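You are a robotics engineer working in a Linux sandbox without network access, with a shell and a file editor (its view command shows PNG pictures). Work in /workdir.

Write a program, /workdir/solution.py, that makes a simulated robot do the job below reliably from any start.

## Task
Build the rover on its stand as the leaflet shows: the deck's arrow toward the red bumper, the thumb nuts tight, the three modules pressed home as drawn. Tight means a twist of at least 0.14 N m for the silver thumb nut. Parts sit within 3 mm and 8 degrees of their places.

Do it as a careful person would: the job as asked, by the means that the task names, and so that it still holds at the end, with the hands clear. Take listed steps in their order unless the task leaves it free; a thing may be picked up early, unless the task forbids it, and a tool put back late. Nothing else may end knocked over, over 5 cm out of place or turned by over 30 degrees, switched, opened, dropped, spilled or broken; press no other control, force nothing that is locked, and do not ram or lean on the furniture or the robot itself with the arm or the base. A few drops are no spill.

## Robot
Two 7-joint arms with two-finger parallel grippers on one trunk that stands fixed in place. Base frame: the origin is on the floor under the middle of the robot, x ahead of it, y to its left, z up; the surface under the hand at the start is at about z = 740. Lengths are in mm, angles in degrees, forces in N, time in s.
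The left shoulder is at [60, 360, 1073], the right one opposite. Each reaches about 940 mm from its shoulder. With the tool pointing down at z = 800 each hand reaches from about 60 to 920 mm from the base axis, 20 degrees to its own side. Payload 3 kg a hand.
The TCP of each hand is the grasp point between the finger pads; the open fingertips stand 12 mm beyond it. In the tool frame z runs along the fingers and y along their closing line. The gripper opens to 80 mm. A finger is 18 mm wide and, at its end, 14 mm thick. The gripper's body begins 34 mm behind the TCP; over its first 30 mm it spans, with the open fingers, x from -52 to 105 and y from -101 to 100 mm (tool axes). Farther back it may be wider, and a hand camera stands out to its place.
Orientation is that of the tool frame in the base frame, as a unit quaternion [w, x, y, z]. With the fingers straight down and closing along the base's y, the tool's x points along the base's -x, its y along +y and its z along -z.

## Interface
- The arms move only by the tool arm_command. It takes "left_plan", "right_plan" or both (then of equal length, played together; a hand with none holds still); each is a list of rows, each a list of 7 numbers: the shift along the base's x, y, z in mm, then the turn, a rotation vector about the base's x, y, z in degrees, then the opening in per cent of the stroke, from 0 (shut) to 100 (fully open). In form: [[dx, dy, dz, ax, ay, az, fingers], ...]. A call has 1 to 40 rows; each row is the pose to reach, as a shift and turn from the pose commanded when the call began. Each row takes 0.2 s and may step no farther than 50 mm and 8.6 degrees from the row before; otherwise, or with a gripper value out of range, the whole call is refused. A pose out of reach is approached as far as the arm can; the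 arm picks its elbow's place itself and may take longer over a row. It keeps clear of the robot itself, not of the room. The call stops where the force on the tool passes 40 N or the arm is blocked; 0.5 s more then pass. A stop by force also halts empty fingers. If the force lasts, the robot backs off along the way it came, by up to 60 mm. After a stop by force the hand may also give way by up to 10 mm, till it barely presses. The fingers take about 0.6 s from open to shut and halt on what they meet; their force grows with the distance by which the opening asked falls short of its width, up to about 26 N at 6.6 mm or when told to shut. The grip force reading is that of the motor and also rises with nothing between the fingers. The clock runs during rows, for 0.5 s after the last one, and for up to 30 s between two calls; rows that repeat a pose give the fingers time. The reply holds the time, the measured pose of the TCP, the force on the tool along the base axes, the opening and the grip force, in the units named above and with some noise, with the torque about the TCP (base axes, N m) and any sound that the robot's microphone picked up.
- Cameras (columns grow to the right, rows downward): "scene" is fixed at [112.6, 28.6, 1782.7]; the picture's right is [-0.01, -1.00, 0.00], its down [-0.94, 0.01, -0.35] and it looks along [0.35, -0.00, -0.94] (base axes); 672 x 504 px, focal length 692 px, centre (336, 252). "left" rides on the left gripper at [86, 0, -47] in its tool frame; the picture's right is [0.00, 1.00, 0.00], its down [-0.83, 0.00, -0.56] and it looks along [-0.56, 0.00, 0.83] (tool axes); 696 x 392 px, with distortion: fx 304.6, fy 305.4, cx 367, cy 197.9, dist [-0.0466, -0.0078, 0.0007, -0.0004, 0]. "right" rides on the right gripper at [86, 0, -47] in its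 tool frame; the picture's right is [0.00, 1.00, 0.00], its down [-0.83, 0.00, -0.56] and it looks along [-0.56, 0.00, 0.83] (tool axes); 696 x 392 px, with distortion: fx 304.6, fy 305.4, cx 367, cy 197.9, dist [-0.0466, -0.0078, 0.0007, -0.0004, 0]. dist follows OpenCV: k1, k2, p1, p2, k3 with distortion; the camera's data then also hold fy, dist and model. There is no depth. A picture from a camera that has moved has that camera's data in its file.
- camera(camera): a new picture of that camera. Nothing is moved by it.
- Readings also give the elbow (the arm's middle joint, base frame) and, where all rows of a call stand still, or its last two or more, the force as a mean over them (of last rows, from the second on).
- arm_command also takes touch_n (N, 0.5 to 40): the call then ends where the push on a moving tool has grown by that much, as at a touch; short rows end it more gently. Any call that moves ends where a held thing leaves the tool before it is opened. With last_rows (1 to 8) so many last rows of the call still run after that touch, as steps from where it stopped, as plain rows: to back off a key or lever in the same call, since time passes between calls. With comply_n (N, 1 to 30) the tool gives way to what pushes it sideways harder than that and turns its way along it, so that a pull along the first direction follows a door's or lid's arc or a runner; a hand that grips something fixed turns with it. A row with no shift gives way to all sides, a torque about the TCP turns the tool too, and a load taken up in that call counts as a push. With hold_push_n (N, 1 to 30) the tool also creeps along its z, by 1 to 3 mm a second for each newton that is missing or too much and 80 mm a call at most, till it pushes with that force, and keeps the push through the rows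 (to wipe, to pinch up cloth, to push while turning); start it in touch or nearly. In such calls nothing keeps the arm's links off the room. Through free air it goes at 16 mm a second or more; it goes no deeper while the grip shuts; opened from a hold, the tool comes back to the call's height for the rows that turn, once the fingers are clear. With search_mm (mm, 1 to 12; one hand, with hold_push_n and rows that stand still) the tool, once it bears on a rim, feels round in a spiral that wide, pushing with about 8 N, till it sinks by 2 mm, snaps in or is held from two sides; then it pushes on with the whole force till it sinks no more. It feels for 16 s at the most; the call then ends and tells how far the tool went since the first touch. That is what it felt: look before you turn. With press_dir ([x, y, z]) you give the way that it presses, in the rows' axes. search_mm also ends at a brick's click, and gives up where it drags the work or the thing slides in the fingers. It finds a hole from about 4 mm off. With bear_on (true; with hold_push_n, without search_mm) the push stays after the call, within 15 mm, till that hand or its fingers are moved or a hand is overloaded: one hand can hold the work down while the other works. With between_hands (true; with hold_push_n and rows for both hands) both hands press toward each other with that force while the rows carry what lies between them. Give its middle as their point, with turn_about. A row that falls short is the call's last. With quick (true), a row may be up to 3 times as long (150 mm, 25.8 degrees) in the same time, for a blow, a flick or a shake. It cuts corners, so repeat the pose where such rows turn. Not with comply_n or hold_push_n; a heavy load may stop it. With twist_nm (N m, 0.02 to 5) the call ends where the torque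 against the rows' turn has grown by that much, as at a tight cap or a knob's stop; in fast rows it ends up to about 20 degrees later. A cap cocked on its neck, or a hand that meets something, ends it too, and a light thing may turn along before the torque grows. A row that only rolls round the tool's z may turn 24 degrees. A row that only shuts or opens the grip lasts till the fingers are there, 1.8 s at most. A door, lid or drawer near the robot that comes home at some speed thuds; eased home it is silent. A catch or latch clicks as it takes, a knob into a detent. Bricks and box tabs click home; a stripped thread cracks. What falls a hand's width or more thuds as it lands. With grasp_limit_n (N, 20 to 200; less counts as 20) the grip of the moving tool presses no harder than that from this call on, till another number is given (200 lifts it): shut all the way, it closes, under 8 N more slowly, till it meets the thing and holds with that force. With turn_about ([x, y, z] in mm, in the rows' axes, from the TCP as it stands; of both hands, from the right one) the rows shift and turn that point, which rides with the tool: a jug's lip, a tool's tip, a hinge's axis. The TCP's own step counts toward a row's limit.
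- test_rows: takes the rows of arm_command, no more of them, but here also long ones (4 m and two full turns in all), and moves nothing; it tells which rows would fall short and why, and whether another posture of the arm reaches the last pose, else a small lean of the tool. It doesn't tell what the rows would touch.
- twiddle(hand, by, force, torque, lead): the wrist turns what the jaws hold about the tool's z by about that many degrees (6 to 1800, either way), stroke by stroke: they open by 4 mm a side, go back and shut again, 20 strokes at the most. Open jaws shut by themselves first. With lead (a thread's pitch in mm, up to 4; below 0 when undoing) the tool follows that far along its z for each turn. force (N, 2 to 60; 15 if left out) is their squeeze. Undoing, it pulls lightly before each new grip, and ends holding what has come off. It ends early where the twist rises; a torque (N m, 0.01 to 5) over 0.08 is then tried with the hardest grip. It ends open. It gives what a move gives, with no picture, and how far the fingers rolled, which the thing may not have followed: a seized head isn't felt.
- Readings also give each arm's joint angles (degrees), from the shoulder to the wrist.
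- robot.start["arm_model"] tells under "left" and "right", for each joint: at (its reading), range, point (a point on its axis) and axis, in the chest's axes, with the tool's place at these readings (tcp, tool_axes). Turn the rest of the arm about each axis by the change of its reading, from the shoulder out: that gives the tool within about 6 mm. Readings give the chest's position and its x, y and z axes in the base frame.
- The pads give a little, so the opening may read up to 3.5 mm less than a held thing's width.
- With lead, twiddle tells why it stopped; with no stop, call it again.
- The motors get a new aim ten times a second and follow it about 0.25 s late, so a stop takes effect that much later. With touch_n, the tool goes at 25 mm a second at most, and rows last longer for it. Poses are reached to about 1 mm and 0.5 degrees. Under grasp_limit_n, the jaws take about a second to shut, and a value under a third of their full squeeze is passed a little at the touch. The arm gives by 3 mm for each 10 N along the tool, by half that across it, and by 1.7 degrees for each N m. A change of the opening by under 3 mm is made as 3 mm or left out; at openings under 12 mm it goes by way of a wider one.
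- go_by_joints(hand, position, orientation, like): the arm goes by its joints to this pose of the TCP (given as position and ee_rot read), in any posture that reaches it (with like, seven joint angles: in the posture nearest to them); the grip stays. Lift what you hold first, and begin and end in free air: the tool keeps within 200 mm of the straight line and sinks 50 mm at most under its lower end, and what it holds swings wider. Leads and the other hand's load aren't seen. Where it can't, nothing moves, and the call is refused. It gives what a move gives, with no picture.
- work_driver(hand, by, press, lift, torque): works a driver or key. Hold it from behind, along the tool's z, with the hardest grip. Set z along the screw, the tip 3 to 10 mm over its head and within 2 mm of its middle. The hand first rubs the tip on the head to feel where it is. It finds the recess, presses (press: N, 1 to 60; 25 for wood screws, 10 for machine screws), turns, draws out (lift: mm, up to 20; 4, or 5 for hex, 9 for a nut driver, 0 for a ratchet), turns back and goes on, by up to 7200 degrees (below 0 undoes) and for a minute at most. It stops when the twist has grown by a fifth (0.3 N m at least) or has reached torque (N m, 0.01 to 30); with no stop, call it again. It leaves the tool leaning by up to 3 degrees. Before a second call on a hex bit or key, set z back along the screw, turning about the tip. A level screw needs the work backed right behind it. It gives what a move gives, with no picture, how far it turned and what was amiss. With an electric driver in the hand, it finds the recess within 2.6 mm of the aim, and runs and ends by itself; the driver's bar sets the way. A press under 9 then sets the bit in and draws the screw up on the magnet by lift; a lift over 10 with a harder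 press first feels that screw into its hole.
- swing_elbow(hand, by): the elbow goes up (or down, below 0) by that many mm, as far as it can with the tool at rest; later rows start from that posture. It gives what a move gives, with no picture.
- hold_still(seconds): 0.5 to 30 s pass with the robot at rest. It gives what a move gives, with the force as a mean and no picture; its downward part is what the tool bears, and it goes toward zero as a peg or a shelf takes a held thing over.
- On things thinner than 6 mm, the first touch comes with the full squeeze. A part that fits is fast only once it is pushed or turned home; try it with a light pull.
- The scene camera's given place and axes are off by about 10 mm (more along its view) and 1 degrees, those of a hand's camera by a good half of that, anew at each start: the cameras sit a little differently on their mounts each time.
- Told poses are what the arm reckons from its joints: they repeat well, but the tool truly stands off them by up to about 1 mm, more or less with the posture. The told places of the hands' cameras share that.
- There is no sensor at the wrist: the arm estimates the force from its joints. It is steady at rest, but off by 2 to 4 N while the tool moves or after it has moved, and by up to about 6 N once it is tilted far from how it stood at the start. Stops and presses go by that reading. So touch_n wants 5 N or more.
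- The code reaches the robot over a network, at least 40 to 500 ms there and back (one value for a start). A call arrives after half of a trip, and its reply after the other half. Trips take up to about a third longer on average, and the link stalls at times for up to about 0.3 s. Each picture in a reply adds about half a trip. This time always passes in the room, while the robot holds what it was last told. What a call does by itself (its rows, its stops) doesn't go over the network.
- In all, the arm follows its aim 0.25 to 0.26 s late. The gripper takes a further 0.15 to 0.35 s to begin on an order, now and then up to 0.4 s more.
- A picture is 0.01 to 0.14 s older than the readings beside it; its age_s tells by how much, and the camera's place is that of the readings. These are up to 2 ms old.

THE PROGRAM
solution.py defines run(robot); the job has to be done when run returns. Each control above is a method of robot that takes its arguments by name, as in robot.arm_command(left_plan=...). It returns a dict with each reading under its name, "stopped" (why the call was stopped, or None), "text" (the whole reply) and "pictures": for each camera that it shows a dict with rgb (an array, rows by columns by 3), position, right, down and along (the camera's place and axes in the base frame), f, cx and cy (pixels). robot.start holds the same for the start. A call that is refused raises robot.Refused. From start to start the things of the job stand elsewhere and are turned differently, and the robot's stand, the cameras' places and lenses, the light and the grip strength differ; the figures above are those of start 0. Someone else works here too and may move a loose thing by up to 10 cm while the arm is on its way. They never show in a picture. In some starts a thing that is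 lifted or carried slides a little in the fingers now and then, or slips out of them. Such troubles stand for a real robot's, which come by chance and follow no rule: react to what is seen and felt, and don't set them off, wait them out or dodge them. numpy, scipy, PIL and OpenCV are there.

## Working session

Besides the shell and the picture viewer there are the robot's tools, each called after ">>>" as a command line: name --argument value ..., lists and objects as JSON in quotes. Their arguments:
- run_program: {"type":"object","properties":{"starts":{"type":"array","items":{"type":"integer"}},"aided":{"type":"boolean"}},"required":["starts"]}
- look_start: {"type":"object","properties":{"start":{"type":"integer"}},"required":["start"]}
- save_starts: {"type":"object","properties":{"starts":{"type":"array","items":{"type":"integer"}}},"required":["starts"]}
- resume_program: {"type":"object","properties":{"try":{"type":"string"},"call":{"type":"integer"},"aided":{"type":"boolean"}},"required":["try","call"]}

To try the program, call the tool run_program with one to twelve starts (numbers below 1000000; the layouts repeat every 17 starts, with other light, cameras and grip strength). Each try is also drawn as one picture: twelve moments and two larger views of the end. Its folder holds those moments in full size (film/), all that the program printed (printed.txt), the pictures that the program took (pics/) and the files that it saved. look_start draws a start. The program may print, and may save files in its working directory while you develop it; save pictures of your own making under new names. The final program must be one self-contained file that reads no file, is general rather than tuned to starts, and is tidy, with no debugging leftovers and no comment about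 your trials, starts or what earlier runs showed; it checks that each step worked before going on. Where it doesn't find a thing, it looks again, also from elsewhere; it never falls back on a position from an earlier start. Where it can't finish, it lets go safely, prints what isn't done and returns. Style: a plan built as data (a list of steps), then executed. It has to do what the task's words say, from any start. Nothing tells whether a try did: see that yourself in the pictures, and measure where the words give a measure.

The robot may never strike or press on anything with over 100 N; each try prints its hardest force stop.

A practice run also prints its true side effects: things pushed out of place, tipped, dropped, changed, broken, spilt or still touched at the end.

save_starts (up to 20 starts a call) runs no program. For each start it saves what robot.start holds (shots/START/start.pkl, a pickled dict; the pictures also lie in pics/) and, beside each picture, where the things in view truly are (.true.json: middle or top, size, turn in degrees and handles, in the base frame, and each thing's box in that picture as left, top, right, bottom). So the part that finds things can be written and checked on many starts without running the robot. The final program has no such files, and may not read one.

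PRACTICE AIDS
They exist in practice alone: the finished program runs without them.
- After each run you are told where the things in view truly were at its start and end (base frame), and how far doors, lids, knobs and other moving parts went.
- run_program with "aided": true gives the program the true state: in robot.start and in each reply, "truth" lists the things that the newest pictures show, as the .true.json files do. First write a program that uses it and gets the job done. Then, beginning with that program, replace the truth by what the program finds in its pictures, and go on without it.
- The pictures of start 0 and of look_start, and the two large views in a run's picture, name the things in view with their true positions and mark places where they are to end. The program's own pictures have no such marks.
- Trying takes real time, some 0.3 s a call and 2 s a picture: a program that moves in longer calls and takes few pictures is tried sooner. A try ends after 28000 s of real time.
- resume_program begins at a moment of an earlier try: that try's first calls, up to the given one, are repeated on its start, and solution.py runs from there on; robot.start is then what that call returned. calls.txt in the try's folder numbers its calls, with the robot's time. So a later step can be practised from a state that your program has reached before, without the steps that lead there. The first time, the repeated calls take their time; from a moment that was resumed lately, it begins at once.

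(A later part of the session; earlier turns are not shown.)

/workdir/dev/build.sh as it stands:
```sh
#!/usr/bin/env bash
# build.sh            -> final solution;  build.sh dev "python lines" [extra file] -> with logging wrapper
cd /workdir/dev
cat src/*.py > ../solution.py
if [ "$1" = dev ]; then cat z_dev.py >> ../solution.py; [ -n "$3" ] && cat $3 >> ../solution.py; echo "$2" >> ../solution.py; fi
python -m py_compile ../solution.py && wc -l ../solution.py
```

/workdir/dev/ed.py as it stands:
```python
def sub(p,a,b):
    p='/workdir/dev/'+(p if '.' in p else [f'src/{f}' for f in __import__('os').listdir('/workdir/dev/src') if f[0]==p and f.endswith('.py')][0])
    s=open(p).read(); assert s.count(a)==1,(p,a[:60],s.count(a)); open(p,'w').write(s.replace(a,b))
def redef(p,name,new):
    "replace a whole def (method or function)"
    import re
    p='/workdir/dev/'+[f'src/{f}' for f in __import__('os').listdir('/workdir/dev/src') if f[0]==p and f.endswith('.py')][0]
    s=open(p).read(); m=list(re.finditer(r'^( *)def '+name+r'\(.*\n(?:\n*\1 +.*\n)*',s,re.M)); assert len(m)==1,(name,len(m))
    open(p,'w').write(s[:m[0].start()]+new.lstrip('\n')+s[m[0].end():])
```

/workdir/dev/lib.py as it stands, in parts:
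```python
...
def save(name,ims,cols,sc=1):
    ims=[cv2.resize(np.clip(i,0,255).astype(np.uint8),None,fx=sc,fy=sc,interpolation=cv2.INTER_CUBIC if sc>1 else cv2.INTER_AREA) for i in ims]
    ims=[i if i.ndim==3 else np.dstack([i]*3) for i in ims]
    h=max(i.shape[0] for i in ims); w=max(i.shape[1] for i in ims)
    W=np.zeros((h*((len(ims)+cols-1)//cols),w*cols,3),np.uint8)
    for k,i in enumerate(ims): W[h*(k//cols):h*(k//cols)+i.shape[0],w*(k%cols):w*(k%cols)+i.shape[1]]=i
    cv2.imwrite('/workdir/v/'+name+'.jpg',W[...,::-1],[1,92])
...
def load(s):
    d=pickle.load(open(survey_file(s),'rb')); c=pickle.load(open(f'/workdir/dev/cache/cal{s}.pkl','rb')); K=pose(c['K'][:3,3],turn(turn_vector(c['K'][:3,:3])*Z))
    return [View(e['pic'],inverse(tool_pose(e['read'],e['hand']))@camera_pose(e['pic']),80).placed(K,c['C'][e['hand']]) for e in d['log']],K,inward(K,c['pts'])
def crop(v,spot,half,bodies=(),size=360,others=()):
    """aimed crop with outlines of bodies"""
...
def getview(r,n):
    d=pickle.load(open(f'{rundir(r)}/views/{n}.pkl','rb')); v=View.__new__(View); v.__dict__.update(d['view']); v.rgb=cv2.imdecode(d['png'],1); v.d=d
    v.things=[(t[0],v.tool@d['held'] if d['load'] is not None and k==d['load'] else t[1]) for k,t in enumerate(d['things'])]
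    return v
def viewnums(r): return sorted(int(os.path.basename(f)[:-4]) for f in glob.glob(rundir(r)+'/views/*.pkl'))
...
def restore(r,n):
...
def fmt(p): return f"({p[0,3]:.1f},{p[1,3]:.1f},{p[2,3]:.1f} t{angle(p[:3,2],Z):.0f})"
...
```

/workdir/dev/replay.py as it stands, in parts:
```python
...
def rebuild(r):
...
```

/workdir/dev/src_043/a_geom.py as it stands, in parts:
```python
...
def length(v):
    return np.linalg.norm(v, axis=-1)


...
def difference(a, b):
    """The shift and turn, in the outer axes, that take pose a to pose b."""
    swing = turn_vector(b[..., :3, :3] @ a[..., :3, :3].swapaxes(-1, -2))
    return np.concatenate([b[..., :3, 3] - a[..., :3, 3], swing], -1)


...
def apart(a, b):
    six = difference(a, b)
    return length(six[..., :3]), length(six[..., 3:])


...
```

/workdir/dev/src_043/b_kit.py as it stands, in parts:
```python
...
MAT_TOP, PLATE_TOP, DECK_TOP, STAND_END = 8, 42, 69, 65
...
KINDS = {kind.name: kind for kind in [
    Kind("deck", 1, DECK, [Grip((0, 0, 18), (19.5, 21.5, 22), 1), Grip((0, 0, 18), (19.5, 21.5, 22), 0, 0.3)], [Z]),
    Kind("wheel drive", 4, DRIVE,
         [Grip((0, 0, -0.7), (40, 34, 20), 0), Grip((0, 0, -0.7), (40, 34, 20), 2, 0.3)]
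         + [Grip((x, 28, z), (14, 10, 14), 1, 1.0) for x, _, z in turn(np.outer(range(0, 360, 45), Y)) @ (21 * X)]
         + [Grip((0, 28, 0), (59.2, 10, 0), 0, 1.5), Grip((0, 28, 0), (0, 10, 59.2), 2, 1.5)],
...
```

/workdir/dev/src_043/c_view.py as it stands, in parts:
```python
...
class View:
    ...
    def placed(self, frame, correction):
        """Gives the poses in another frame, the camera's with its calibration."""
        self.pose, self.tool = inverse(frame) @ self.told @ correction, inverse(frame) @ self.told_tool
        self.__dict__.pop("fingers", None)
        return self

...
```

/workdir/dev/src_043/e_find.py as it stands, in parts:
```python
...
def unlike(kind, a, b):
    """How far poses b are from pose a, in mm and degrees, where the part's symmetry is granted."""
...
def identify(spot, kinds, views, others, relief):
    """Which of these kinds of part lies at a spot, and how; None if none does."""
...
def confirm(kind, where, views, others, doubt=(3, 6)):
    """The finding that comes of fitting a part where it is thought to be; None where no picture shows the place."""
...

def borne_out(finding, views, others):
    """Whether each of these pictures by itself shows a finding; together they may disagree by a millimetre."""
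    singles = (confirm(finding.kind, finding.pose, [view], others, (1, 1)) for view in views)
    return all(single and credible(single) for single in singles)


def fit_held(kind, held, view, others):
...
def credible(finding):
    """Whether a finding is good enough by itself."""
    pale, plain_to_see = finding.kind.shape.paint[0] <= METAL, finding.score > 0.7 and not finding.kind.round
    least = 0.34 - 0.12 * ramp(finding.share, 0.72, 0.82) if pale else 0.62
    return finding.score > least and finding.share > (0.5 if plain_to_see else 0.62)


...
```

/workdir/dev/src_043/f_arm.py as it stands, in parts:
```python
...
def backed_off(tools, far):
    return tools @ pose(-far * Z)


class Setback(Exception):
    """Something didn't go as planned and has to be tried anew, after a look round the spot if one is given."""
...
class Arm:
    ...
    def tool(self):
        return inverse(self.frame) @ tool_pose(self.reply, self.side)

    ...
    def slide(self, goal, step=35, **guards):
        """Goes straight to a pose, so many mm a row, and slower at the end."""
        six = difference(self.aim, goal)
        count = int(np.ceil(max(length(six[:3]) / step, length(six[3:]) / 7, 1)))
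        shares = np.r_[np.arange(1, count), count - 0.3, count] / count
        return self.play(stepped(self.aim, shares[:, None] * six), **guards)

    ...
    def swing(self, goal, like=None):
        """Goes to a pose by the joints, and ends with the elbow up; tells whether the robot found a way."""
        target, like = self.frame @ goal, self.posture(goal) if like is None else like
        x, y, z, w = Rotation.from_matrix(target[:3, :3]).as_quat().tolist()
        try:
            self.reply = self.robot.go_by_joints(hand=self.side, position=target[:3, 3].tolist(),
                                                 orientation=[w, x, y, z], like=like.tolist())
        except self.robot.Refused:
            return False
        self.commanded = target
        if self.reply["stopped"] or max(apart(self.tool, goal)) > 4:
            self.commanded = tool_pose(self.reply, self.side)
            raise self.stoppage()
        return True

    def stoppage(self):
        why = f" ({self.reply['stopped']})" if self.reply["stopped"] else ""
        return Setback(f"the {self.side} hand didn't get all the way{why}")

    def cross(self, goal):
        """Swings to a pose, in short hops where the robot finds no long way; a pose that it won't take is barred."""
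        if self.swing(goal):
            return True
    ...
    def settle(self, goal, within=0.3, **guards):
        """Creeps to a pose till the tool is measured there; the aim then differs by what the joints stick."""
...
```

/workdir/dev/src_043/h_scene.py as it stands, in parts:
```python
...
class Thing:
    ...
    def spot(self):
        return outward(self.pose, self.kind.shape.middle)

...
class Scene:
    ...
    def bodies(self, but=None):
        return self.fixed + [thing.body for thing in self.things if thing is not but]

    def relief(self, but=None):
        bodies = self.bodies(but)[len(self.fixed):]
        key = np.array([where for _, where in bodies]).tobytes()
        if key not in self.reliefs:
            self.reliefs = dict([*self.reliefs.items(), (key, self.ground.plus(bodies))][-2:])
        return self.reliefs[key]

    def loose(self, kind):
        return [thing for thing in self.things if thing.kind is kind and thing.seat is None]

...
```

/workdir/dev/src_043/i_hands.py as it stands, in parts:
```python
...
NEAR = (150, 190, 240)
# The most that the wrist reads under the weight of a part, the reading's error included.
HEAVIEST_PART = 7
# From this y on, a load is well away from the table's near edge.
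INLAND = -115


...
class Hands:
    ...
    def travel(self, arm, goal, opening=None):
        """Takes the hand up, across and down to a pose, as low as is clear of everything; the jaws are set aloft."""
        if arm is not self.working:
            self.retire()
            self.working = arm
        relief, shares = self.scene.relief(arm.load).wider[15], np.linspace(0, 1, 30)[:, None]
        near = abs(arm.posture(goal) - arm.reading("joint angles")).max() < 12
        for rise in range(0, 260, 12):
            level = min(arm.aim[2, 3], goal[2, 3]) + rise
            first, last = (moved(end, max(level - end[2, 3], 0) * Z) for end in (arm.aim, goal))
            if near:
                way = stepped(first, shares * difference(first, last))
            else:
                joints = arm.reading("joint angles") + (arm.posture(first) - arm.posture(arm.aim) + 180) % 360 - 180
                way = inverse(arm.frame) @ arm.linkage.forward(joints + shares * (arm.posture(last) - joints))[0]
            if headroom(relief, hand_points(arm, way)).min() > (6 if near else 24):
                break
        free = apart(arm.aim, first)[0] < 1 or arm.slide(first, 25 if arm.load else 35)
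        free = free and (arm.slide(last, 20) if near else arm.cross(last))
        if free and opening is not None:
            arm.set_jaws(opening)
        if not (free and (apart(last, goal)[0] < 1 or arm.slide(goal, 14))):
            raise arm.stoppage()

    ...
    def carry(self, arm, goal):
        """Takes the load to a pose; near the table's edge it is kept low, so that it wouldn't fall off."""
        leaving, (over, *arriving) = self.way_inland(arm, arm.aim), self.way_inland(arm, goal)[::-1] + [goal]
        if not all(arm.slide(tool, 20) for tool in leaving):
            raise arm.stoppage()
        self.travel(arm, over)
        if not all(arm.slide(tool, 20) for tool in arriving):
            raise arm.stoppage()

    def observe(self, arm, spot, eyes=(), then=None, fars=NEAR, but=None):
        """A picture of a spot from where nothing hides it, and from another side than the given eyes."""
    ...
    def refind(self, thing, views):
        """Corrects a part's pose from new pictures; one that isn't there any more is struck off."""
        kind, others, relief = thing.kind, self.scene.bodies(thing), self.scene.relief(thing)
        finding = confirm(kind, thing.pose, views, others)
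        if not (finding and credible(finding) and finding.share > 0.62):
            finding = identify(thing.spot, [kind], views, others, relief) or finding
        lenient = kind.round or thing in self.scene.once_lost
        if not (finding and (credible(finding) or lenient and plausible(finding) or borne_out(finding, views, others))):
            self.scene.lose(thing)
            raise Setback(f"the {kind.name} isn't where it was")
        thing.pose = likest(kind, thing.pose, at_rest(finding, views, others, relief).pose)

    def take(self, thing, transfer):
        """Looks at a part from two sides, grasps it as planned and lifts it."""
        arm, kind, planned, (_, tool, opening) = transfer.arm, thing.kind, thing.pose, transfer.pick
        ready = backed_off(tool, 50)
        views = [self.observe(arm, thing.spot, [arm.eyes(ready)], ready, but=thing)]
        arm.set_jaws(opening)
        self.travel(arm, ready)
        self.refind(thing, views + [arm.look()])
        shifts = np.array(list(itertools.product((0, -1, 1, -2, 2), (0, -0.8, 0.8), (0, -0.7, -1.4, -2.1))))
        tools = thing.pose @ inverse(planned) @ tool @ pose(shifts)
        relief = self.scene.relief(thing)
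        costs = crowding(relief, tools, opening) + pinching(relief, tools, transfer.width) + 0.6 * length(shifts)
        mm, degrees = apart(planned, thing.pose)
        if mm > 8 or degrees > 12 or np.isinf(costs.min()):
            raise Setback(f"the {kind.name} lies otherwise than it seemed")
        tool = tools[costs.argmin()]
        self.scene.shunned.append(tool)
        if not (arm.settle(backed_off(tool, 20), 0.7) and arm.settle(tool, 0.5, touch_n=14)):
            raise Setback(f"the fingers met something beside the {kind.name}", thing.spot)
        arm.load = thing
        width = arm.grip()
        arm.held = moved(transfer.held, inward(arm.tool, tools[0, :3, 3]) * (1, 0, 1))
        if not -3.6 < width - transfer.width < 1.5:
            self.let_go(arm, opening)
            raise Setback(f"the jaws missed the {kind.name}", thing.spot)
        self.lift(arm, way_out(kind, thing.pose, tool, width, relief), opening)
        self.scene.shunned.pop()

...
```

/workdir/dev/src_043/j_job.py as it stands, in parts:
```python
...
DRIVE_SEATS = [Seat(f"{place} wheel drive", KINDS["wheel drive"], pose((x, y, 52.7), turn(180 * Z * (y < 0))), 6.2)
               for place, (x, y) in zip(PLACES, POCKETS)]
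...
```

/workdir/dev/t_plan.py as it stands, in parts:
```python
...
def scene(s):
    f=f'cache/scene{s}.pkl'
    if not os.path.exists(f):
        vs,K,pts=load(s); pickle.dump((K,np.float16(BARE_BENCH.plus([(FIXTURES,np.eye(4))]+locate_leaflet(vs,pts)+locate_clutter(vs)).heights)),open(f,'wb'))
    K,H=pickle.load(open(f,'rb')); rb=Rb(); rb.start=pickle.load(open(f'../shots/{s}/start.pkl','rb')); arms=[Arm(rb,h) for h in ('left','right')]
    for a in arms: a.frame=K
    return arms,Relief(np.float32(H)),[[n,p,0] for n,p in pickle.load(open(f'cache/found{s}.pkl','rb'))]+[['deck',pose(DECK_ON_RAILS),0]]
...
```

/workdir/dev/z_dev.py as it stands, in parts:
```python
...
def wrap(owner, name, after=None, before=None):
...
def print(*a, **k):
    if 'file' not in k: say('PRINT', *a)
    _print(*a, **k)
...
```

```bash
cd /workdir/dev; for s in 860 682 687; do echo == $s; grep -v " fit \|confirm\|settle" ../runs/043_start$s/log.txt | awk '/TAKE/{t=$0} {b[NR%6]=$0} /NOTE.*held thing left/{print t; for(i=NR-5;i<NR;i++) print b[i%6]; print ""}' | ./F 125; done
```

```text
== 860
#114 TAKE wheel drive (-168.1,-185.3,24.8 t27) right c1.6 w40 op54/49 27/0 -> (84.0,26.0,52.7 t0)
#126 . arm r 2 [361.8, 151.8, 769.4] F [0.0, 1.0, 1.1] op 39.4 36.3
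#127 . arm r 4 [361.8, 151.2, 777.7] F [0.4, 0.2, -3.3] op 39.4 35.9
#128 . arm r 2 [361.8, 151.4, 792.4] F [-0.1, 0.5, -2.9] op 39.4 36.1
#129 . arm r 5 [425.2, 151.4, 802.2] F [-1.4, 0.6, -0.8] op 39.4 35.9
#130 . arm r 5 [425.1, 151.4, 886.4] F [-0.4, 1.6, -2.6] op 17.0 0.0

#189 TAKE wheel drive (-180.9,126.0,23.7 t89) left c10.6 w10 op24/24 14/14 -> (-347.1,-28.1,31.5 t90)
#199 . arm l 5 [716.4, 149.6, 775.6] F [-0.3, 1.6, -1.1] op 24.6 0.0
#200 . arm l 2 [716.5, 149.6, 775.5] F [-0.1, 2.2, -3.0] op 10.0 36.0
#201 . arm l 4 [716.1, 149.7, 782.5] F [-0.9, 1.4, -3.2] op 10.0 36.4
#202 . arm l 2 [716.4, 149.6, 797.9] F [0.2, -0.1, -3.8] op 10.0 36.1
#203 . arm l 3 [716.2, 149.9, 834.0] F [0.7, 0.0, -1.9] op 0.0 24.9

#229 TAKE wheel drive (-181.2,128.5,16.9 t26) left c1.6 w10 op24/24 26/0 -> (-84.0,-26.0,52.7 t0)
#240 . arm l 5 [692.0, 152.4, 793.7] F [-1.3, 1.4, -2.0] op 24.3 0.1
#241 . arm l 2 [692.0, 152.5, 793.9] F [-0.5, 0.1, -1.5] op 9.5 35.9
#242 . arm l 4 [692.0, 152.5, 801.5] F [0.4, 1.4, -3.8] op 9.5 36.2
#243 . arm l 2 [691.8, 152.7, 816.9] F [0.0, 1.3, -4.1] op 9.5 35.8
#244 . arm l 5 [691.5, 152.6, 910.4] F [1.1, 2.0, -1.3] op 0.0 25.1

#345 TAKE wheel drive (-336.7,-36.4,25.1 t26) left c1.4 w40 op54/49 26/0 -> (84.0,-26.0,52.7 t0)
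#356 . arm l 5 [517.5, 328.9, 771.3] F [-0.1, 2.7, -2.0] op 53.7 0.1
#357 . arm l 2 [517.8, 329.3, 771.3] F [-0.5, 3.0, -0.8] op 39.4 36.2
#358 . arm l 4 [517.8, 329.2, 778.8] F [-0.3, 2.6, -1.9] op 39.4 36.6
#359 . arm l 2 [518.0, 328.6, 793.4] F [1.2, 2.2, -3.7] op 39.4 36.3
#360 . arm l 5 [517.2, 329.4, 889.9] F [-2.6, 2.9, -1.8] op 0.0 25.4

== 682
#81 TAKE wheel drive (-387.0,-108.6,21.8 t33) left c2.0 w40 op54/49 33/0 -> (-84.0,26.0,52.7 t0)
#94 . arm l 5 [346.6, 429.0, 767.7] F [1.7, 0.2, -0.3] op 54.0 0.1
#95 . arm l 2 [346.6, 429.0, 767.6] F [1.7, 0.3, -0.2] op 39.2 34.1
#96 . arm l 4 [346.7, 429.2, 775.6] F [0.8, -0.2, -2.0] op 39.2 34.2
#97 . arm l 2 [346.4, 429.2, 790.7] F [1.0, -0.6, -2.9] op 39.2 33.6
#98 . arm l 5 [345.8, 428.8, 868.5] F [-1.5, -0.4, -1.4] op 0.0 0.7

== 687
#193 TAKE wheel drive (-317.0,-181.3,24.0 t26) left c2.5 w59 op73/73 11/15 -> (-84.0,-26.0,52.7 t0)
#209 . arm l 1 [501.9, 349.1, 783.2] F [0.7, 0.2, 1.3] op 73.4 0.0
#210 . arm l 2 [502.0, 349.0, 783.1] F [0.9, 0.0, 1.2] op 59.1 30.7
#211 . arm l 4 [502.1, 349.4, 791.0] F [0.5, 0.6, 0.0] op 59.1 31.3
#212 . arm l 2 [502.8, 349.2, 806.1] F [0.5, 0.7, 0.5] op 59.1 30.4
#213 . arm l 5 [557.7, 384.0, 821.4] F [1.0, -0.8, 11.1] op 0.0 23.2
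```

```bash
cd /workdir/dev; grep -n "STEP.*place the controller" ../runs/043_start863/log.txt; awk '/STEP.*place the controller/{p=1} /STEP.*press the controller/{p=0} p' ../runs/043_start863/log.txt | grep "TAKE\|PRINT\|identify\|refind\|confirm contr\|DRAG\|push" | cut -c1-140
```

```text
1397:#968 STEP 22 place the controller sim 1490 real 2091 cpu 133
#968 TAKE controller (455.2,-28.5,10.0 t3) right c0.1 w21 op35/35 3/0 -> (80.0,0.0,80.4 t0)
#975   confirm controller 0.66/0.57 0.1 0.1 0.4 2.2 -4.1 0.7
#975   identify [454.4 -27.6   6.6] None
#975   confirm controller 0.25/0.57 0.1 -0.1 -0.1 0.1 -0.2 -0.1
#975 PRINT place the controller: the controller isn't where it was
#1001   identify [456.4 -29.6  13. ] controller 1.14/0.71 (455.3,-28.2,10.4 t4)
#1001 TAKE controller (455.3,-28.2,10.4 t4) right c0.1 w21 op35/35 4/0 -> (80.0,0.0,80.4 t0)
#1008   confirm controller 0.63/0.61 0.0 -0.2 0.5 2.5 -5.4 0.5
#1008   identify [454.4 -27.3   7.1] controller 0.89/0.60 (455.6,-29.0,6.4 t141)
#1008  refind 0.3 -0.8 -4.0 74.4 -124.0 7.3
#1008 PRINT place the controller: the controller lies otherwise than it seemed
#1019 TAKE controller (455.6,-29.0,6.4 t141) right c11.7 w53 op80/67 18/22 -> (-191.0,-93.2,32.6 t180)
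#1025   confirm controller 0.77/0.71 -0.2 0.5 0.7 8.0 -2.3 -0.2
#1025  refind -0.2 0.5 0.7 8.0 -2.3 -0.2
#1042 TAKE controller (-190.8,-93.3,32.6 t180) left c6.2 w53 op67/67 52/42 -> (-278.0,14.6,36.4 t85)
#1051   confirm controller -0.39/0.24 0.2 -0.4 -1.3 0.2 -1.1 0.3
#1051   identify [-189.8  -92.6   36. ] controller 0.77/0.61 (-191.4,-86.5,38.3 t46)
#1051   confirm controller 0.75/0.59 0.1 0.1 -0.1 -0.0 -0.0 -0.9
#1051  refind -0.6 6.7 5.9 121.3 60.3 -10.2
#1051 PRINT place the controller: the controller lies otherwise than it seemed
#1063 TAKE controller (-191.4,-86.5,38.5 t45) left c4.6 w53 op72/67 25/23 -> (-189.0,-93.1,39.3 t0)
#1071   confirm controller 1.30/0.72 -0.1 0.0 -0.6 -1.3 -0.3 0.1
#1071   confirm controller 1.28/0.71 0.0 0.0 -0.6 -0.0 -0.0 -0.2
#1071  refind -0.1 0.0 -0.5 0.0 0.0 -0.1
#1084 TAKE controller (-188.4,-92.2,39.3 t0) right c0.3 w21 op35/35 0/0 -> (80.0,0.0,80.4 t0)
#1092   confirm controller 0.98/0.63 0.5 -2.1 0.9 0.0 0.7 -1.2
#1092   confirm controller 0.90/0.62 -0.0 -0.2 0.7 0.0 0.0 -0.3
#1092  refind 0.4 -2.4 0.7 0.0 0.0 -1.5
#1114  push snap True above 0.8 F [-0.8  2.3 12.6]
```

```bash
cd /workdir/dev; cat > /tmp/t863d.py <<'E'
from lib import *
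r='43/863'
B=restore(r,968); k=KINDS['controller']; t=B.scene.loose(k)[0]; P=t.pose; others=B.scene.bodies(t)
def V(n):
    v=getview(r,n); arm=[a for a in B.arms if a.side==v.d['side']][0]; return v.placed(arm.frame,arm.correction)
ns=[n for n in viewnums(r) if 968<n<=1025]; print(ns)
out=[]
for n in ns:
    v=V(n); f=confirm(k,P,[v],others,(1,1)); print(n, f and (round(f.score,2),round(f.share,2),difference(P,f.pose)))
    out.append(cv2.putText(crop(v,t.spot,45,[(k.shape,P)]).copy(),str(n),(4,20),0,.7,(255,255,0),2))
save('t',out,5,.8)
E
PYTHONPATH=.:$PYTHONPATH python /tmp/t863d.py
```

```text
[971, 975, 980, 983, 986, 989, 992, 995, 998, 1001, 1004, 1008, 1013, 1016, 1019, 1022, 1025]
971 (np.float64(0.28), np.float64(0.51), array([-0.25, -0.3 , -0.25,  0.36, -0.38,  0.28]))
975 (np.float64(1.3), np.float64(0.57), array([-0.34,  0.46, -0.11,  0.1 ,  0.05,  0.67]))
980 None
983 (np.float64(0.97), np.float64(0.73), array([ 0.29, -0.59,  0.2 , -0.15, -0.76,  0.31]))
986 (np.float64(0.46), np.float64(0.7), array([-0.31, -0.39, -0.61,  0.14, -0.15,  0.04]))
989 (np.float64(1.61), np.float64(0.83), array([-0.35,  0.02, -0.14, -0.02, -0.13, -0.12]))
992 (np.float64(1.36), np.float64(0.71), array([ 0.5 ,  0.32,  0.2 , -0.06, -0.1 , -0.15]))
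995 (np.float64(0.96), np.float64(0.81), array([ 0.28,  0.04, -0.19, -0.07,  0.21,  0.01]))
998 (np.float64(1.14), np.float64(0.74), array([0.02, 0.41, 0.26, 0.4 , 0.21, 0.39]))
1001 (np.float64(1.0), np.float64(0.63), array([-0.6 ,  0.6 , -0.17,  0.17,  0.32,  0.19]))
1004 (np.float64(0.19), np.float64(0.58), array([-0.46, -0.42, -0.11,  0.31, -0.29,  0.41]))
1008 (np.float64(1.21), np.float64(0.68), array([-0.26,  0.66,  0.23,  0.13,  0.03,  1.1 ]))
1013 None
1016 (np.float64(1.0), np.float64(0.74), array([ 0.23, -0.39,  0.17,  0.11, -0.46,  0.16]))
1019 (np.float64(0.65), np.float64(0.79), array([-0.36, -0.42, -0.67, -0.17, -0.66,  0.26]))
1022 (np.float64(1.03), np.float64(0.58), array([-0.5 ,  0.06, -0.36,  0.24, -0.45,  0.17]))
1025 (np.float64(1.59), np.float64(0.72), array([ 0.05,  0.51, -0.23, -0.1 ,  0.02,  0.03]))
```

View /workdir/v/t.jpg

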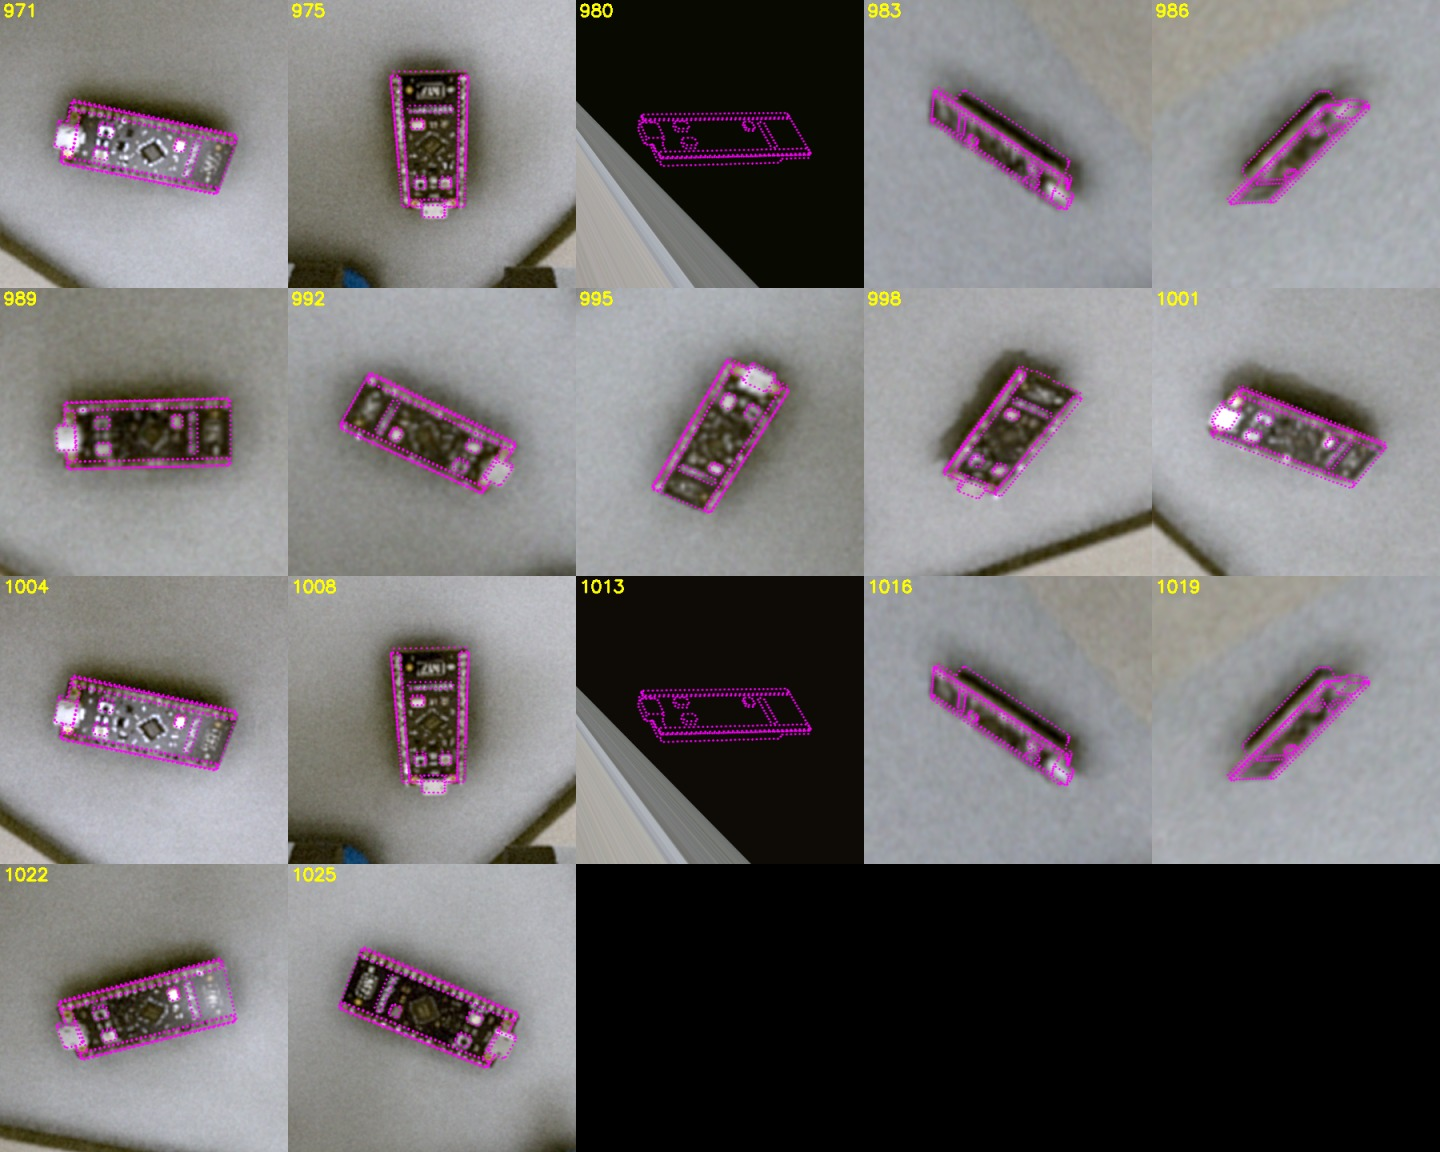

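```bash
cd /workdir/dev; cat > /tmp/t863e.py <<'E'
from replay import *
def show(tag,f,P): print(tag,f and (round(float(f.score),2),round(float(f.share),2),bool(credible(f)),fmt(f.pose),np.round(unlike(f.kind,P,f.pose),1)))
r='43/863'
B=restore(r,968); k=KINDS['controller']; t=B.scene.loose(k)[0]; P=t.pose; others=B.scene.bodies(t)
def V(n):
    v=getview(r,n); arm=[a for a in B.arms if a.side==v.d['side']][0]; return v.placed(arm.frame,arm.correction)
for ns in ((971,975,989,992),(1004,1008,995,998),(1004,1008,1022,1025),(971,975,1001,998)):
    vs=[V(n) for n in ns]; print(ns)
    show(' confirm',confirm(k,P,vs,others),P); show(' identify',identify(t.spot,[k],vs,others,B.scene.relief(t)),P)
B=rebuild('42/860')
k=KINDS['wheel drive']; ds=B.scene.loose(k)
t=min(ds,key=lambda t:length(t.spot[:2]-(-175,110)))
for o,s in zip([d for d in ds if d is not t],DRIVE_SEATS): o.pose,o.seat=s.pose,s
others=B.scene.bodies(t); P=confirm(k,t.pose,[B.v(n) for n in (232,236,239,242,245)],others).pose
for ns in ((212,217,232,236),(250,256,239,242),(289,295,245,236)):
    vs=[B.v(n,24 if n in (212,217,256,295) else 80) for n in ns]; print(ns,[int(length(v.eye-t.spot)) for v in vs])
    show(' confirm',confirm(k,P,vs,others),P); show(' identify',identify(t.spot,[k],vs,others,B.scene.relief(t)),P)
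E
PYTHONPATH=.:$PYTHONPATH python /tmp/t863e.py
python - <<'E'
import glob,re
n=d=0
for f in glob.glob('/workdir/runs/043_*/log.txt'):
    first=False
    for l in open(f):
        w=l.split()
        if w[1:2]==['TAKE']: first=True; n+=1
        if first and w[1:2]==['identify']: d+=1; first=False; print(f[-12:-8],prev.strip()[:60],'|',l.strip()[-50:])
        if w[1:2]==['refind'] or w[1:2]==['PRINT']: first=False
        prev=l
print(n,d)
E
```

```text
(971, 975, 989, 992)
 confirm (1.2, 0.65, True, '(455.3,-28.4,10.8 t1)', array([0.8, 2. ]))
 identify (1.22, 0.66, True, '(455.3,-28.5,10.8 t0)', array([0.8, 2.2]))
(1004, 1008, 995, 998)
 confirm (0.91, 0.67, True, '(455.2,-28.4,10.6 t0)', array([0.6, 2.6]))
 identify (0.9, 0.67, True, '(455.3,-28.4,10.4 t1)', array([0.4, 3.1]))
(1004, 1008, 1022, 1025)
 confirm (1.05, 0.62, True, '(455.2,-28.4,10.7 t1)', array([0.8, 4. ]))
 identify (1.06, 0.59, True, '(455.2,-28.4,10.7 t0)', array([0.7, 2.9]))
(971, 975, 1001, 998)
 confirm (0.85, 0.6, True, '(454.9,-27.9,9.7 t1)', array([0.7, 3.2]))
 identify (0.98, 0.58, True, '(455.0,-28.3,9.4 t2)', array([0.6, 4.3]))
(212, 217, 232, 236) [151, 162, 261, 261]
 confirm (1.08, 0.6, True, '(-180.9,126.1,23.5 t90)', array([0.3, 0.5]))
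 identify (1.09, 0.59, True, '(-181.0,126.4,23.4 t88)', array([0.6, 1.9]))
(250, 256, 239, 242) [151, 132, 260, 261]
 confirm (1.2, 0.69, True, '(-181.4,126.2,23.1 t90)', array([0.9, 0.6]))
 identify (1.18, 0.7, True, '(-181.1,126.3,23.3 t89)', array([0.7, 1. ]))
(289, 295, 245, 236) [150, 162, 261, 261]
 confirm (1.06, 0.59, True, '(-180.9,126.1,24.0 t92)', array([0.5, 1.9]))
 identify (1.04, 0.63, True, '(-181.1,126.2,23.7 t90)', array([0.6, 0.8]))
t866 #158   confirm wheel drive 1.39/0.54 0.5 -0.0 0.7 1.0 -1.7 - | 24. ] wheel drive 1.43/0.59 (-206.8,87.5,22.5 t16)
t866 #231   confirm wheel drive 1.55/0.59 -0.0 0.6 -0.3 0.7 -0.4  | .9] wheel drive 1.58/0.60 (-339.7,-130.1,23.6 t26)
t866 #894   confirm thumb nut -0.06/0.32 0.4 0.3 1.7 0.5 -1.8 -0. |    14. ] thumb nut 0.83/0.82 (92.0,-161.4,13.6 t3)
t866 #1145   confirm thumb nut 0.43/0.58 3.1 0.5 0.1 -0.5 -0.7 -0 | #1145   identify [-280.3   17.5   40.7] None
t866 #1327   confirm controller 1.37/0.61 0.7 -0.1 0.0 0.5 -0.4 - | #1327   identify [-29.4 -20.4  75.2] None
t682 #898   confirm thumb nut 0.65/0.61 -2.7 -1.6 -1.4 4.7 -4.5 0 |   14.1] thumb nut 0.77/0.75 (-24.0,-167.4,13.5 t5)
t851 #119   confirm wheel drive 1.55/0.59 0.5 -0.1 -0.0 1.0 -0.9  | 28. ] wheel drive 1.59/0.60 (-293.1,79.2,24.2 t26)
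t865 #121   confirm wheel drive 0.92/0.61 0.0 0.0 0.8 -0.5 0.2 -0 | 27.8] wheel drive 0.94/0.60 (-370.5,17.2,25.0 t27)
t865 #153   confirm wheel drive 1.29/0.61 -0.0 0.2 0.4 0.1 -0.1 - | 8.1] wheel drive 1.28/0.61 (-271.3,-27.0,25.1 t27)
t859 #846   confirm thumb nut -0.06/0.35 -0.3 0.5 1.0 1.2 0.6 -0. |    14.1] thumb nut 0.69/0.81 (56.2,-157.5,13.7 t2)
t863 #153   confirm wheel drive -0.75/0.07 -0.0 -0.7 -0.1 0.1 -0. | .7] wheel drive 1.28/0.71 (-123.3,-124.1,33.4 t87)
t863 #266   confirm wheel drive 1.14/0.58 0.6 -1.5 0.3 0.0 0.5 0. | .4] wheel drive 1.13/0.60 (-136.1,-132.5,32.0 t89)
t863 #975   confirm controller 0.66/0.57 0.1 0.1 0.4 2.2 -4.1 0.7 | #975   identify [454.4 -27.6   6.6] None
t863 #1008   confirm controller 0.63/0.61 0.0 -0.2 0.5 2.5 -5.4 0 |   7.1] controller 0.89/0.60 (455.6,-29.0,6.4 t141)
t863 #1051   confirm controller -0.39/0.24 0.2 -0.4 -1.3 0.2 -1.1 | 36. ] controller 0.77/0.61 (-191.4,-86.5,38.3 t46)
t681 #882   confirm thumb nut -0.06/0.34 -0.3 0.3 1.5 0.8 1.4 0.4 |   14.1] thumb nut 0.79/0.86 (-29.5,-159.6,14.2 t1)
t855 #89   confirm controller 0.16/0.40 -0.3 -0.4 0.3 -1.6 -2.3 0 | #89   identify [121.  122.3   6.3] None
t855 #122   confirm wheel drive 1.13/0.60 0.2 -0.9 -0.7 -0.6 0.4  | .6] wheel drive 1.07/0.63 (-226.9,-144.6,24.2 t26)
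t855 #190   confirm wheel drive 1.14/0.62 0.1 0.1 0.3 0.3 0.7 0.0 | 8.2] wheel drive 1.14/0.58 (-361.2,-40.3,25.1 t28)
t855 #848   confirm thumb nut -0.09/0.16 -0.1 0.2 -0.1 -0.2 1.8 - |   14.1] thumb nut 0.80/0.75 (111.8,-170.3,14.0 t3)
t860 #197   confirm wheel drive 0.96/0.48 -0.0 0.5 -0.3 0.0 -1.3  | #197   identify [-174.1  129.6   25.7] None
t860 #238   confirm wheel drive 1.27/0.51 0.9 -0.3 -2.5 -1.0 0.0  | 0.4] wheel drive 1.31/0.53 (-181.5,128.4,16.6 t26)
t860 #471   confirm battery 1.53/0.60 -0.9 0.2 1.2 0.5 2.0 0.3 | 6   18. ] battery 1.55/0.62 (-31.0,-111.3,19.0 t2)
t860 #1090   confirm thumb nut 0.63/0.35 -2.7 1.5 -1.3 -0.5 1.0 - | #1090   identify [-189.4   17.9   36.1] None
t687 #1080   confirm range sensor 1.59/0.55 -0.2 0.2 -0.0 -0.9 0. |  9.5] range sensor 1.62/0.56 (428.5,-87.2,5.9 t91)
258 25
```

```bash
cd /workdir/dev; python - <<'E'
from ed import *
redef('e','borne_out','''
def borne_out(finding, views, others):
    """Whether most of these pictures show a finding, each by itself; together they may disagree by a millimetre."""
    singles = [confirm(finding.kind, finding.pose, [view], others, (1, 1)) for view in views]
    return sum(map(credible, filter(None, singles))) > len(views) / 2
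''')
sub('i','''        """Corrects a part's pose from new pictures; one that isn't there any more is struck off."""
        kind, others, relief = thing.kind, self.scene.bodies(thing), self.scene.relief(thing)
        finding = confirm(kind, thing.pose, views, others)
''','''        """Corrects a part's pose from new pictures, and from more in case of doubt; one that is gone is struck off."""
        kind, others, relief = thing.kind, self.scene.bodies(thing), self.scene.relief(thing)
        finding = confirm(kind, thing.pose, views, others)
        if not (finding and credible(finding)):
            for _ in range(2):
                eyes = [view.eye for view in views]
                views = views + [self.observe(self.working, thing.spot, eyes, fars=NEAR[1:], but=thing)]
            finding = confirm(kind, thing.pose, views, others)
''')
sub('i','''        self.scene.shunned.append(tool)
        if not (arm.settle(backed_off(tool, 20), 0.7)''','''        if apart(arm.aim, ready)[0] > 1:
            self.travel(arm, ready)
        self.scene.shunned.append(tool)
        if not (arm.settle(backed_off(tool, 20), 0.7)''')
sub('i','''arm.slide(goal, 14))):''','''arm.slide(goal, 14, touch_n=BUMP))):''')
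sub('i','''        if not all(arm.slide(tool, 20) for tool in arriving):''','''        if not all(arm.slide(tool, 20, touch_n=BUMP) for tool in arriving):''')
sub('i','''HEAVIEST_PART = 7
''','''HEAVIEST_PART = 7
# The push at which a hand that is coming down has met something unforeseen.
BUMP = 18
''')
redef('f','stoppage','''
    def stoppage(self):
        """The setback of a move that fell short; where the hand met something, it names the spot under it."""
        why = self.reply["stopped"] or "no way there"
        return Setback(f"the {self.side} hand didn't get all the way ({why})",
                       self.tool[:3, 3] - 30 * Z if "force" in why else None)
''')
E
bash build.sh; python lint.py; diff -r src_042 src; cat x_drop.py; cat dry.py | head -70
```

```text
2519 ../solution.py

diff -r src_042/e_find.py src/e_find.py
220a221,226
> def borne_out(finding, views, others):
>     """Whether most of these pictures show a finding, each by itself; together they may disagree by a millimetre."""
>     singles = [confirm(finding.kind, finding.pose, [view], others, (1, 1)) for view in views]
>     return sum(map(credible, filter(None, singles))) > len(views) / 2
> 
> 
diff -r src_042/f_arm.py src/f_arm.py
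167,168c167,170
<         why = f" ({self.reply['stopped']})" if self.reply["stopped"] else ""
<         return Setback(f"the {self.side} hand didn't get all the way{why}")
---
>         """The setback of a move that fell short; where the hand met something, it names the spot under it."""
>         why = self.reply["stopped"] or "no way there"
>         return Setback(f"the {self.side} hand didn't get all the way ({why})",
>                        self.tool[:3, 3] - 30 * Z if "force" in why else None)
diff -r src_042/i_hands.py src/i_hands.py
11a12,13
> # The push at which a hand that is coming down has met something unforeseen.
> BUMP = 18
68c70
<         if not (free and (apart(last, goal)[0] < 1 or arm.slide(goal, 14))):
---
>         if not (free and (apart(last, goal)[0] < 1 or arm.slide(goal, 14, touch_n=BUMP))):
87c89
<         if not all(arm.slide(tool, 20) for tool in arriving):
---
>         if not all(arm.slide(tool, 20, touch_n=BUMP) for tool in arriving):
130c132
<         """Corrects a part's pose from new pictures; one that isn't there any more is struck off."""
---
>         """Corrects a part's pose from new pictures, and from more in case of doubt; one that is gone is struck off."""
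132a135,139
>         if not (finding and credible(finding)):
>             for _ in range(2):
>                 eyes = [view.eye for view in views]
>                 views = views + [self.observe(self.working, thing.spot, eyes, fars=NEAR[1:], but=thing)]
>             finding = confirm(kind, thing.pose, views, others)
136c143
<         if not (finding and (credible(finding) or lenient and plausible(finding))):
---
>         if not (finding and (credible(finding) or lenient and plausible(finding) or borne_out(finding, views, others))):
156a164,165
>         if apart(arm.aim, ready)[0] > 1:
>             self.travel(arm, ready)
diff -r src_042/j_job.py src/j_job.py
476c476
< Step = namedtuple("Step", "name action arguments tries needed", defaults=[(), 10, True])
---
> Step = namedtuple("Step", "name action arguments tries needed", defaults=[(), 14, True])
_swing, _RD, _DROPS = Arm.swing, np.random.default_rng(), [0]
def _dropping(self, goal, like=None):
    if self.load and like is None and _DROPS[0] < 6 and _RD.random() < (0.4 if self.load.kind.count == 1 else 0.2):
        u = _RD.random(); _DROPS[0] += 1
        q = (1 - u) * self.reading("joint angles") + u * self.posture(goal)
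        _swing(self, (inverse(self.frame) @ self.linkage.forward(q[None])[0])[0], q)
        say('DROP', self.load.kind.name, fmt(self.tool @ self.held))
        self.play([self.aim] * 3, self.reading("opening") + 14)
        self.play([self.aim] * 3, 0)
        raise Setback("test drop")
    return _swing(self, goal, like)
Arm.swing = _dropping
def print(*a, **k):
    if 'file' in k: return _print(*a, **k)
    say('PRINT', *a)
    if a[0].startswith(('Not done', 'The rover')): _print(*[x[:60] for x in a])
"""dry run of the whole plan with perfect perception; dry.py layouts [seed] [p_drop]"""
from lib import *
import lib
class Rb: Refused=Refused
def layout(s):
    f=f'cache/fixed{s}.pkl'
    if not os.path.exists(f):
        vs,K,pts=load(s); pickle.dump((K,[([tuple(x) for x in sh.solids],sh.step,p) for sh,p in locate_leaflet(vs,pts)+locate_clutter(vs)]),open(f,'wb'))
    K,fx=pickle.load(open(f,'rb')); rb=Rb(); rb.start=pickle.load(open(f'../shots/{s}/start.pkl','rb')); b=Dry(rb)
    for a in b.arms: a.frame=K; a.look=lambda:None
    b.scene=Scene([(Shape([Solid(*x) for x in sh],st),p) for sh,st,p in fx])
    b.scene.things=[Thing(KINDS[n],p) for n,p in pickle.load(open(f'cache/found{s}.pkl','rb'))+[('deck',pose(DECK_ON_RAILS))]]
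    if b.scene.missing(): b.scene.things.append(Thing(KINDS['range sensor'],pose((342,-95,29))))
    b.out=[]; return b
def scatter(b,t,c,r,rng,anyrest=True):
    R=b.scene.relief(t); k=t.kind
    for _ in range(300):
        ax=turn(rng.uniform(0,360)*Z)@(turn_onto(k.steady_rests[int(len(k.steady_rests)*rng.random()**1.5)],Z) if anyrest else toppled(k,t.pose,R)[:3,:3])
        p=pose(c+r*rng.uniform(.2,1)*turn(rng.uniform(0,360)*Z)@X,ax); p=lowered(k,p,BARE_BENCH); pts=outward(p,k.skin)
        if clearance(R,pts)>-.5 and BARE_BENCH.at(pts).min()>-1: return p
    return t.pose
class Dry(Builder):
    drops=0
    def take(s,t,tr):
        s.working=tr.arm; tr.arm.load=t; tr.arm.held=tr.held; s.last=f"{t.kind.name[:3]}({t.pose[0,3]:.0f},{t.pose[1,3]:.0f},t{angle(t.pose[:3,2],Z):.0f}) {tr.arm.side[0]}{tr.cost:.1f} {angle(tr.pick.tool[:3,2],-Z):.0f}/{angle(tr.put.tool[:3,2],-Z):.0f}"; s.cost=tr.cost; s.edge(tr.arm,moved(tr.pick.tool,23*Z),'from')
    def set_down(s,a,put):
        s.edge(a,moved(put.tool,22*Z),'to'); t=a.load; a.load=None; t.pose=toppled(t.kind,put.tool@a.held,s.scene.relief(t)); s.out.append(f'[{s.last} t{angle(t.pose[:3,2],Z):.0f}]')
    def drag(s,t):
        w=best_drag(t.kind,t.pose,s.scene.relief(t),s.by_turn())
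        s.out.append(f"DRAG {t.kind.name[:3]}{fmt(t.pose)} {w and w.shift.round()}")
        if w: t.pose=moved(t.pose,w.shift)
        return bool(w)
    def edge(s,a,tool,what):
        y=outward(tool@a.held,a.load.kind.shape.middle)[1]
        if y<-130:
            a.reply=dict(a.reply,**{a.side+'_opening':30}); w=s.way_inland(a,tool); s.out.append(f"<{what} {y:.0f}:{(w[-1][:3,3]-tool[:3,3]).round().astype(int).tolist() if w else 'NONE'}>")
    def carry(s,a,*x):
        if s.cost>3.5: s.out.append(s.last)
        if s.rng.random()<s.drops and a.load.kind.name!='deck':
            t=a.load; a.load=None; t.pose=scatter(s,t,x[0][:3,3],90,s.rng); s.out.append(f'DROP{fmt(t.pose)}'); raise Setback('drop')
    def let_go(s,a,*x): a.load=None
    def tighten(s,seat): pass
    def press(s,seat): pass
    sign_off=review=plug_in=lower_in=ease=approve=inspect=find_kit=find_parts=lambda *a:None
if __name__=='__main__':
  for s in eval(sys.argv[1]):
    b=layout(s); t0=time.time(); seed=int(sys.argv[2]) if len(sys.argv)>2 else 0; b.rng=np.random.default_rng(seed*100+s); b.drops=float(sys.argv[3]) if len(sys.argv)>3 else 0
    if seed:
        for t in b.scene.things[:]:
            if t.kind.name!='deck' and b.rng.random()<.5: t.pose=scatter(b,t,t.pose[:3,3],100,b.rng,b.rng.random()<.3)
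    lib.print=lambda *a:None
    for st in PLAN:
        if not attempt(b,st._replace(action=getattr(Dry,st.action.__name__),tries=3)): b.out.append('FAILED '+st.name+str([fmt(t.pose) for t in b.scene.loose(st.arguments[0].kind)])); break
    print(s,f'{time.time()-t0:.0f}s','; '.join(b.out),flush=True)
```

```bash
cd /workdir/dev; cat > x_bump.py <<'E'
_fp, _once = free_places, [True]
def free_places(kind, relief):
    return np.array([(-130., -145, MAT_TOP)]) if _once[0] else _fp(kind, relief)
wrap(Hands, 'take', before=lambda *a: _once.__setitem__(0, False))
E
bash build.sh dev 'RESUME="/workdir/runs/043_start863/ck77.pkl"; UNTIL=7' x_bump.py; python - <<'E'
import pickle; print(pickle.load(open('/workdir/runs/043_start863/ck77.pkl','rb'))['step'])
E
```

```text
2617 ../solution.py
Traceback (most recent call last):
  File "<stdin>", line 1, in <module>
AttributeError: Can't get attribute 'Refused' on <module '__main__' from '<stdin>'>
```

>>> resume_program --try "043_start863" --call 77

```text
start 863: the program ran to its end; ended at 470 s after 228 calls; force stops 0; side effects: none; picture: runs/044_start863/film.png
truly, at the start (base frame, mm): wheel drive middle [586.0, 91.0, 765.0], turned 79.0 degrees; wheel drive middle [376.0, 195.0, 768.0], turned -119.0 degrees; wheel drive middle [383.0, 86.0, 779.0], turned -132.0 degrees; wheel drive middle [607.0, 197.0, 763.0], turned -84.0 degrees; rover battery middle [333.0, -66.0, 757.0], turned -1.0 degrees; deck spacer middle [318.0, -231.0, 760.0], turned -110.0 degrees; deck spacer middle [625.0, -184.0, 752.0], turned 121.0 degrees; deck spacer middle [435.0, -486.0, 760.0], turned 32.0 degrees; deck spacer middle [385.0, -231.0, 760.0], turned -58.0 degrees; rover deck middle [528.0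, -373.0, 781.0], turned -90.0 degrees; silver thumb nut middle [325.0, -143.0, 754.0], turned -155.0 degrees; silver thumb nut middle [351.0, -347.0, 754.0], turned 68.0 degrees; silver thumb nut middle [444.0, -111.0, 754.0], turned -114.0 degrees; silver thumb nut middle [338.0, -471.0, 754.0], turned 86.0 degrees; motor driver middle [627.0, -389.0, 750.0], turned 33.0 degrees; rover controller middle [481.0, -573.0, 746.0], turned -58.0 degrees
truly, at the end (base frame, mm): wheel drive middle [542.0, -34.0, 793.0], turned 90.0 degrees; wheel drive middle [474.0, -34.0, 793.0], turned -90.0 degrees; wheel drive middle [474.0, -202.0, 793.0], turned -90.0 degrees; wheel drive middle [542.0, -202.0, 793.0], turned 90.0 degrees; rover battery middle [333.0, -66.0, 757.0], turned -1.0 degrees; deck spacer middle [318.0, -231.0, 760.0], turned -110.0 degrees; deck spacer middle [625.0, -184.0, 752.0], turned 121.0 degrees; deck spacer middle [435.0, -486.0, 760.0], turned 32.0 degrees; deck spacer middle [385.0, -231.0, 760.0], turned -58.0 degrees; rover deck middle [528.0, -373.0, 781.0], turned -90.0 degrees; silver thumb nut middle [325.0, -143.0, 754.0], turned -155.0 degrees; silver thumb nut middle [351.0, -347.0, 754.0], turned 68.0 degrees; silver thumb nut middle [526.0, 73.0, 776.0], turned 159.0 degrees; silver thumb nut middle [338.0, -471.0, 754.0], turned 86.0 degrees; motor driver middle [627.0, -389.0, 750.0], turned 33.0 degrees; rover controller middle [481.0, -573.0, 746.0], turned -58.0 degrees
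make room round the chassis: the left hand didn't get all the way (stopped in row 4 (left hand): the force on the tool changed by as much as was asked; the commanded pose now lies on the row's line, as far along as the tool got)
```

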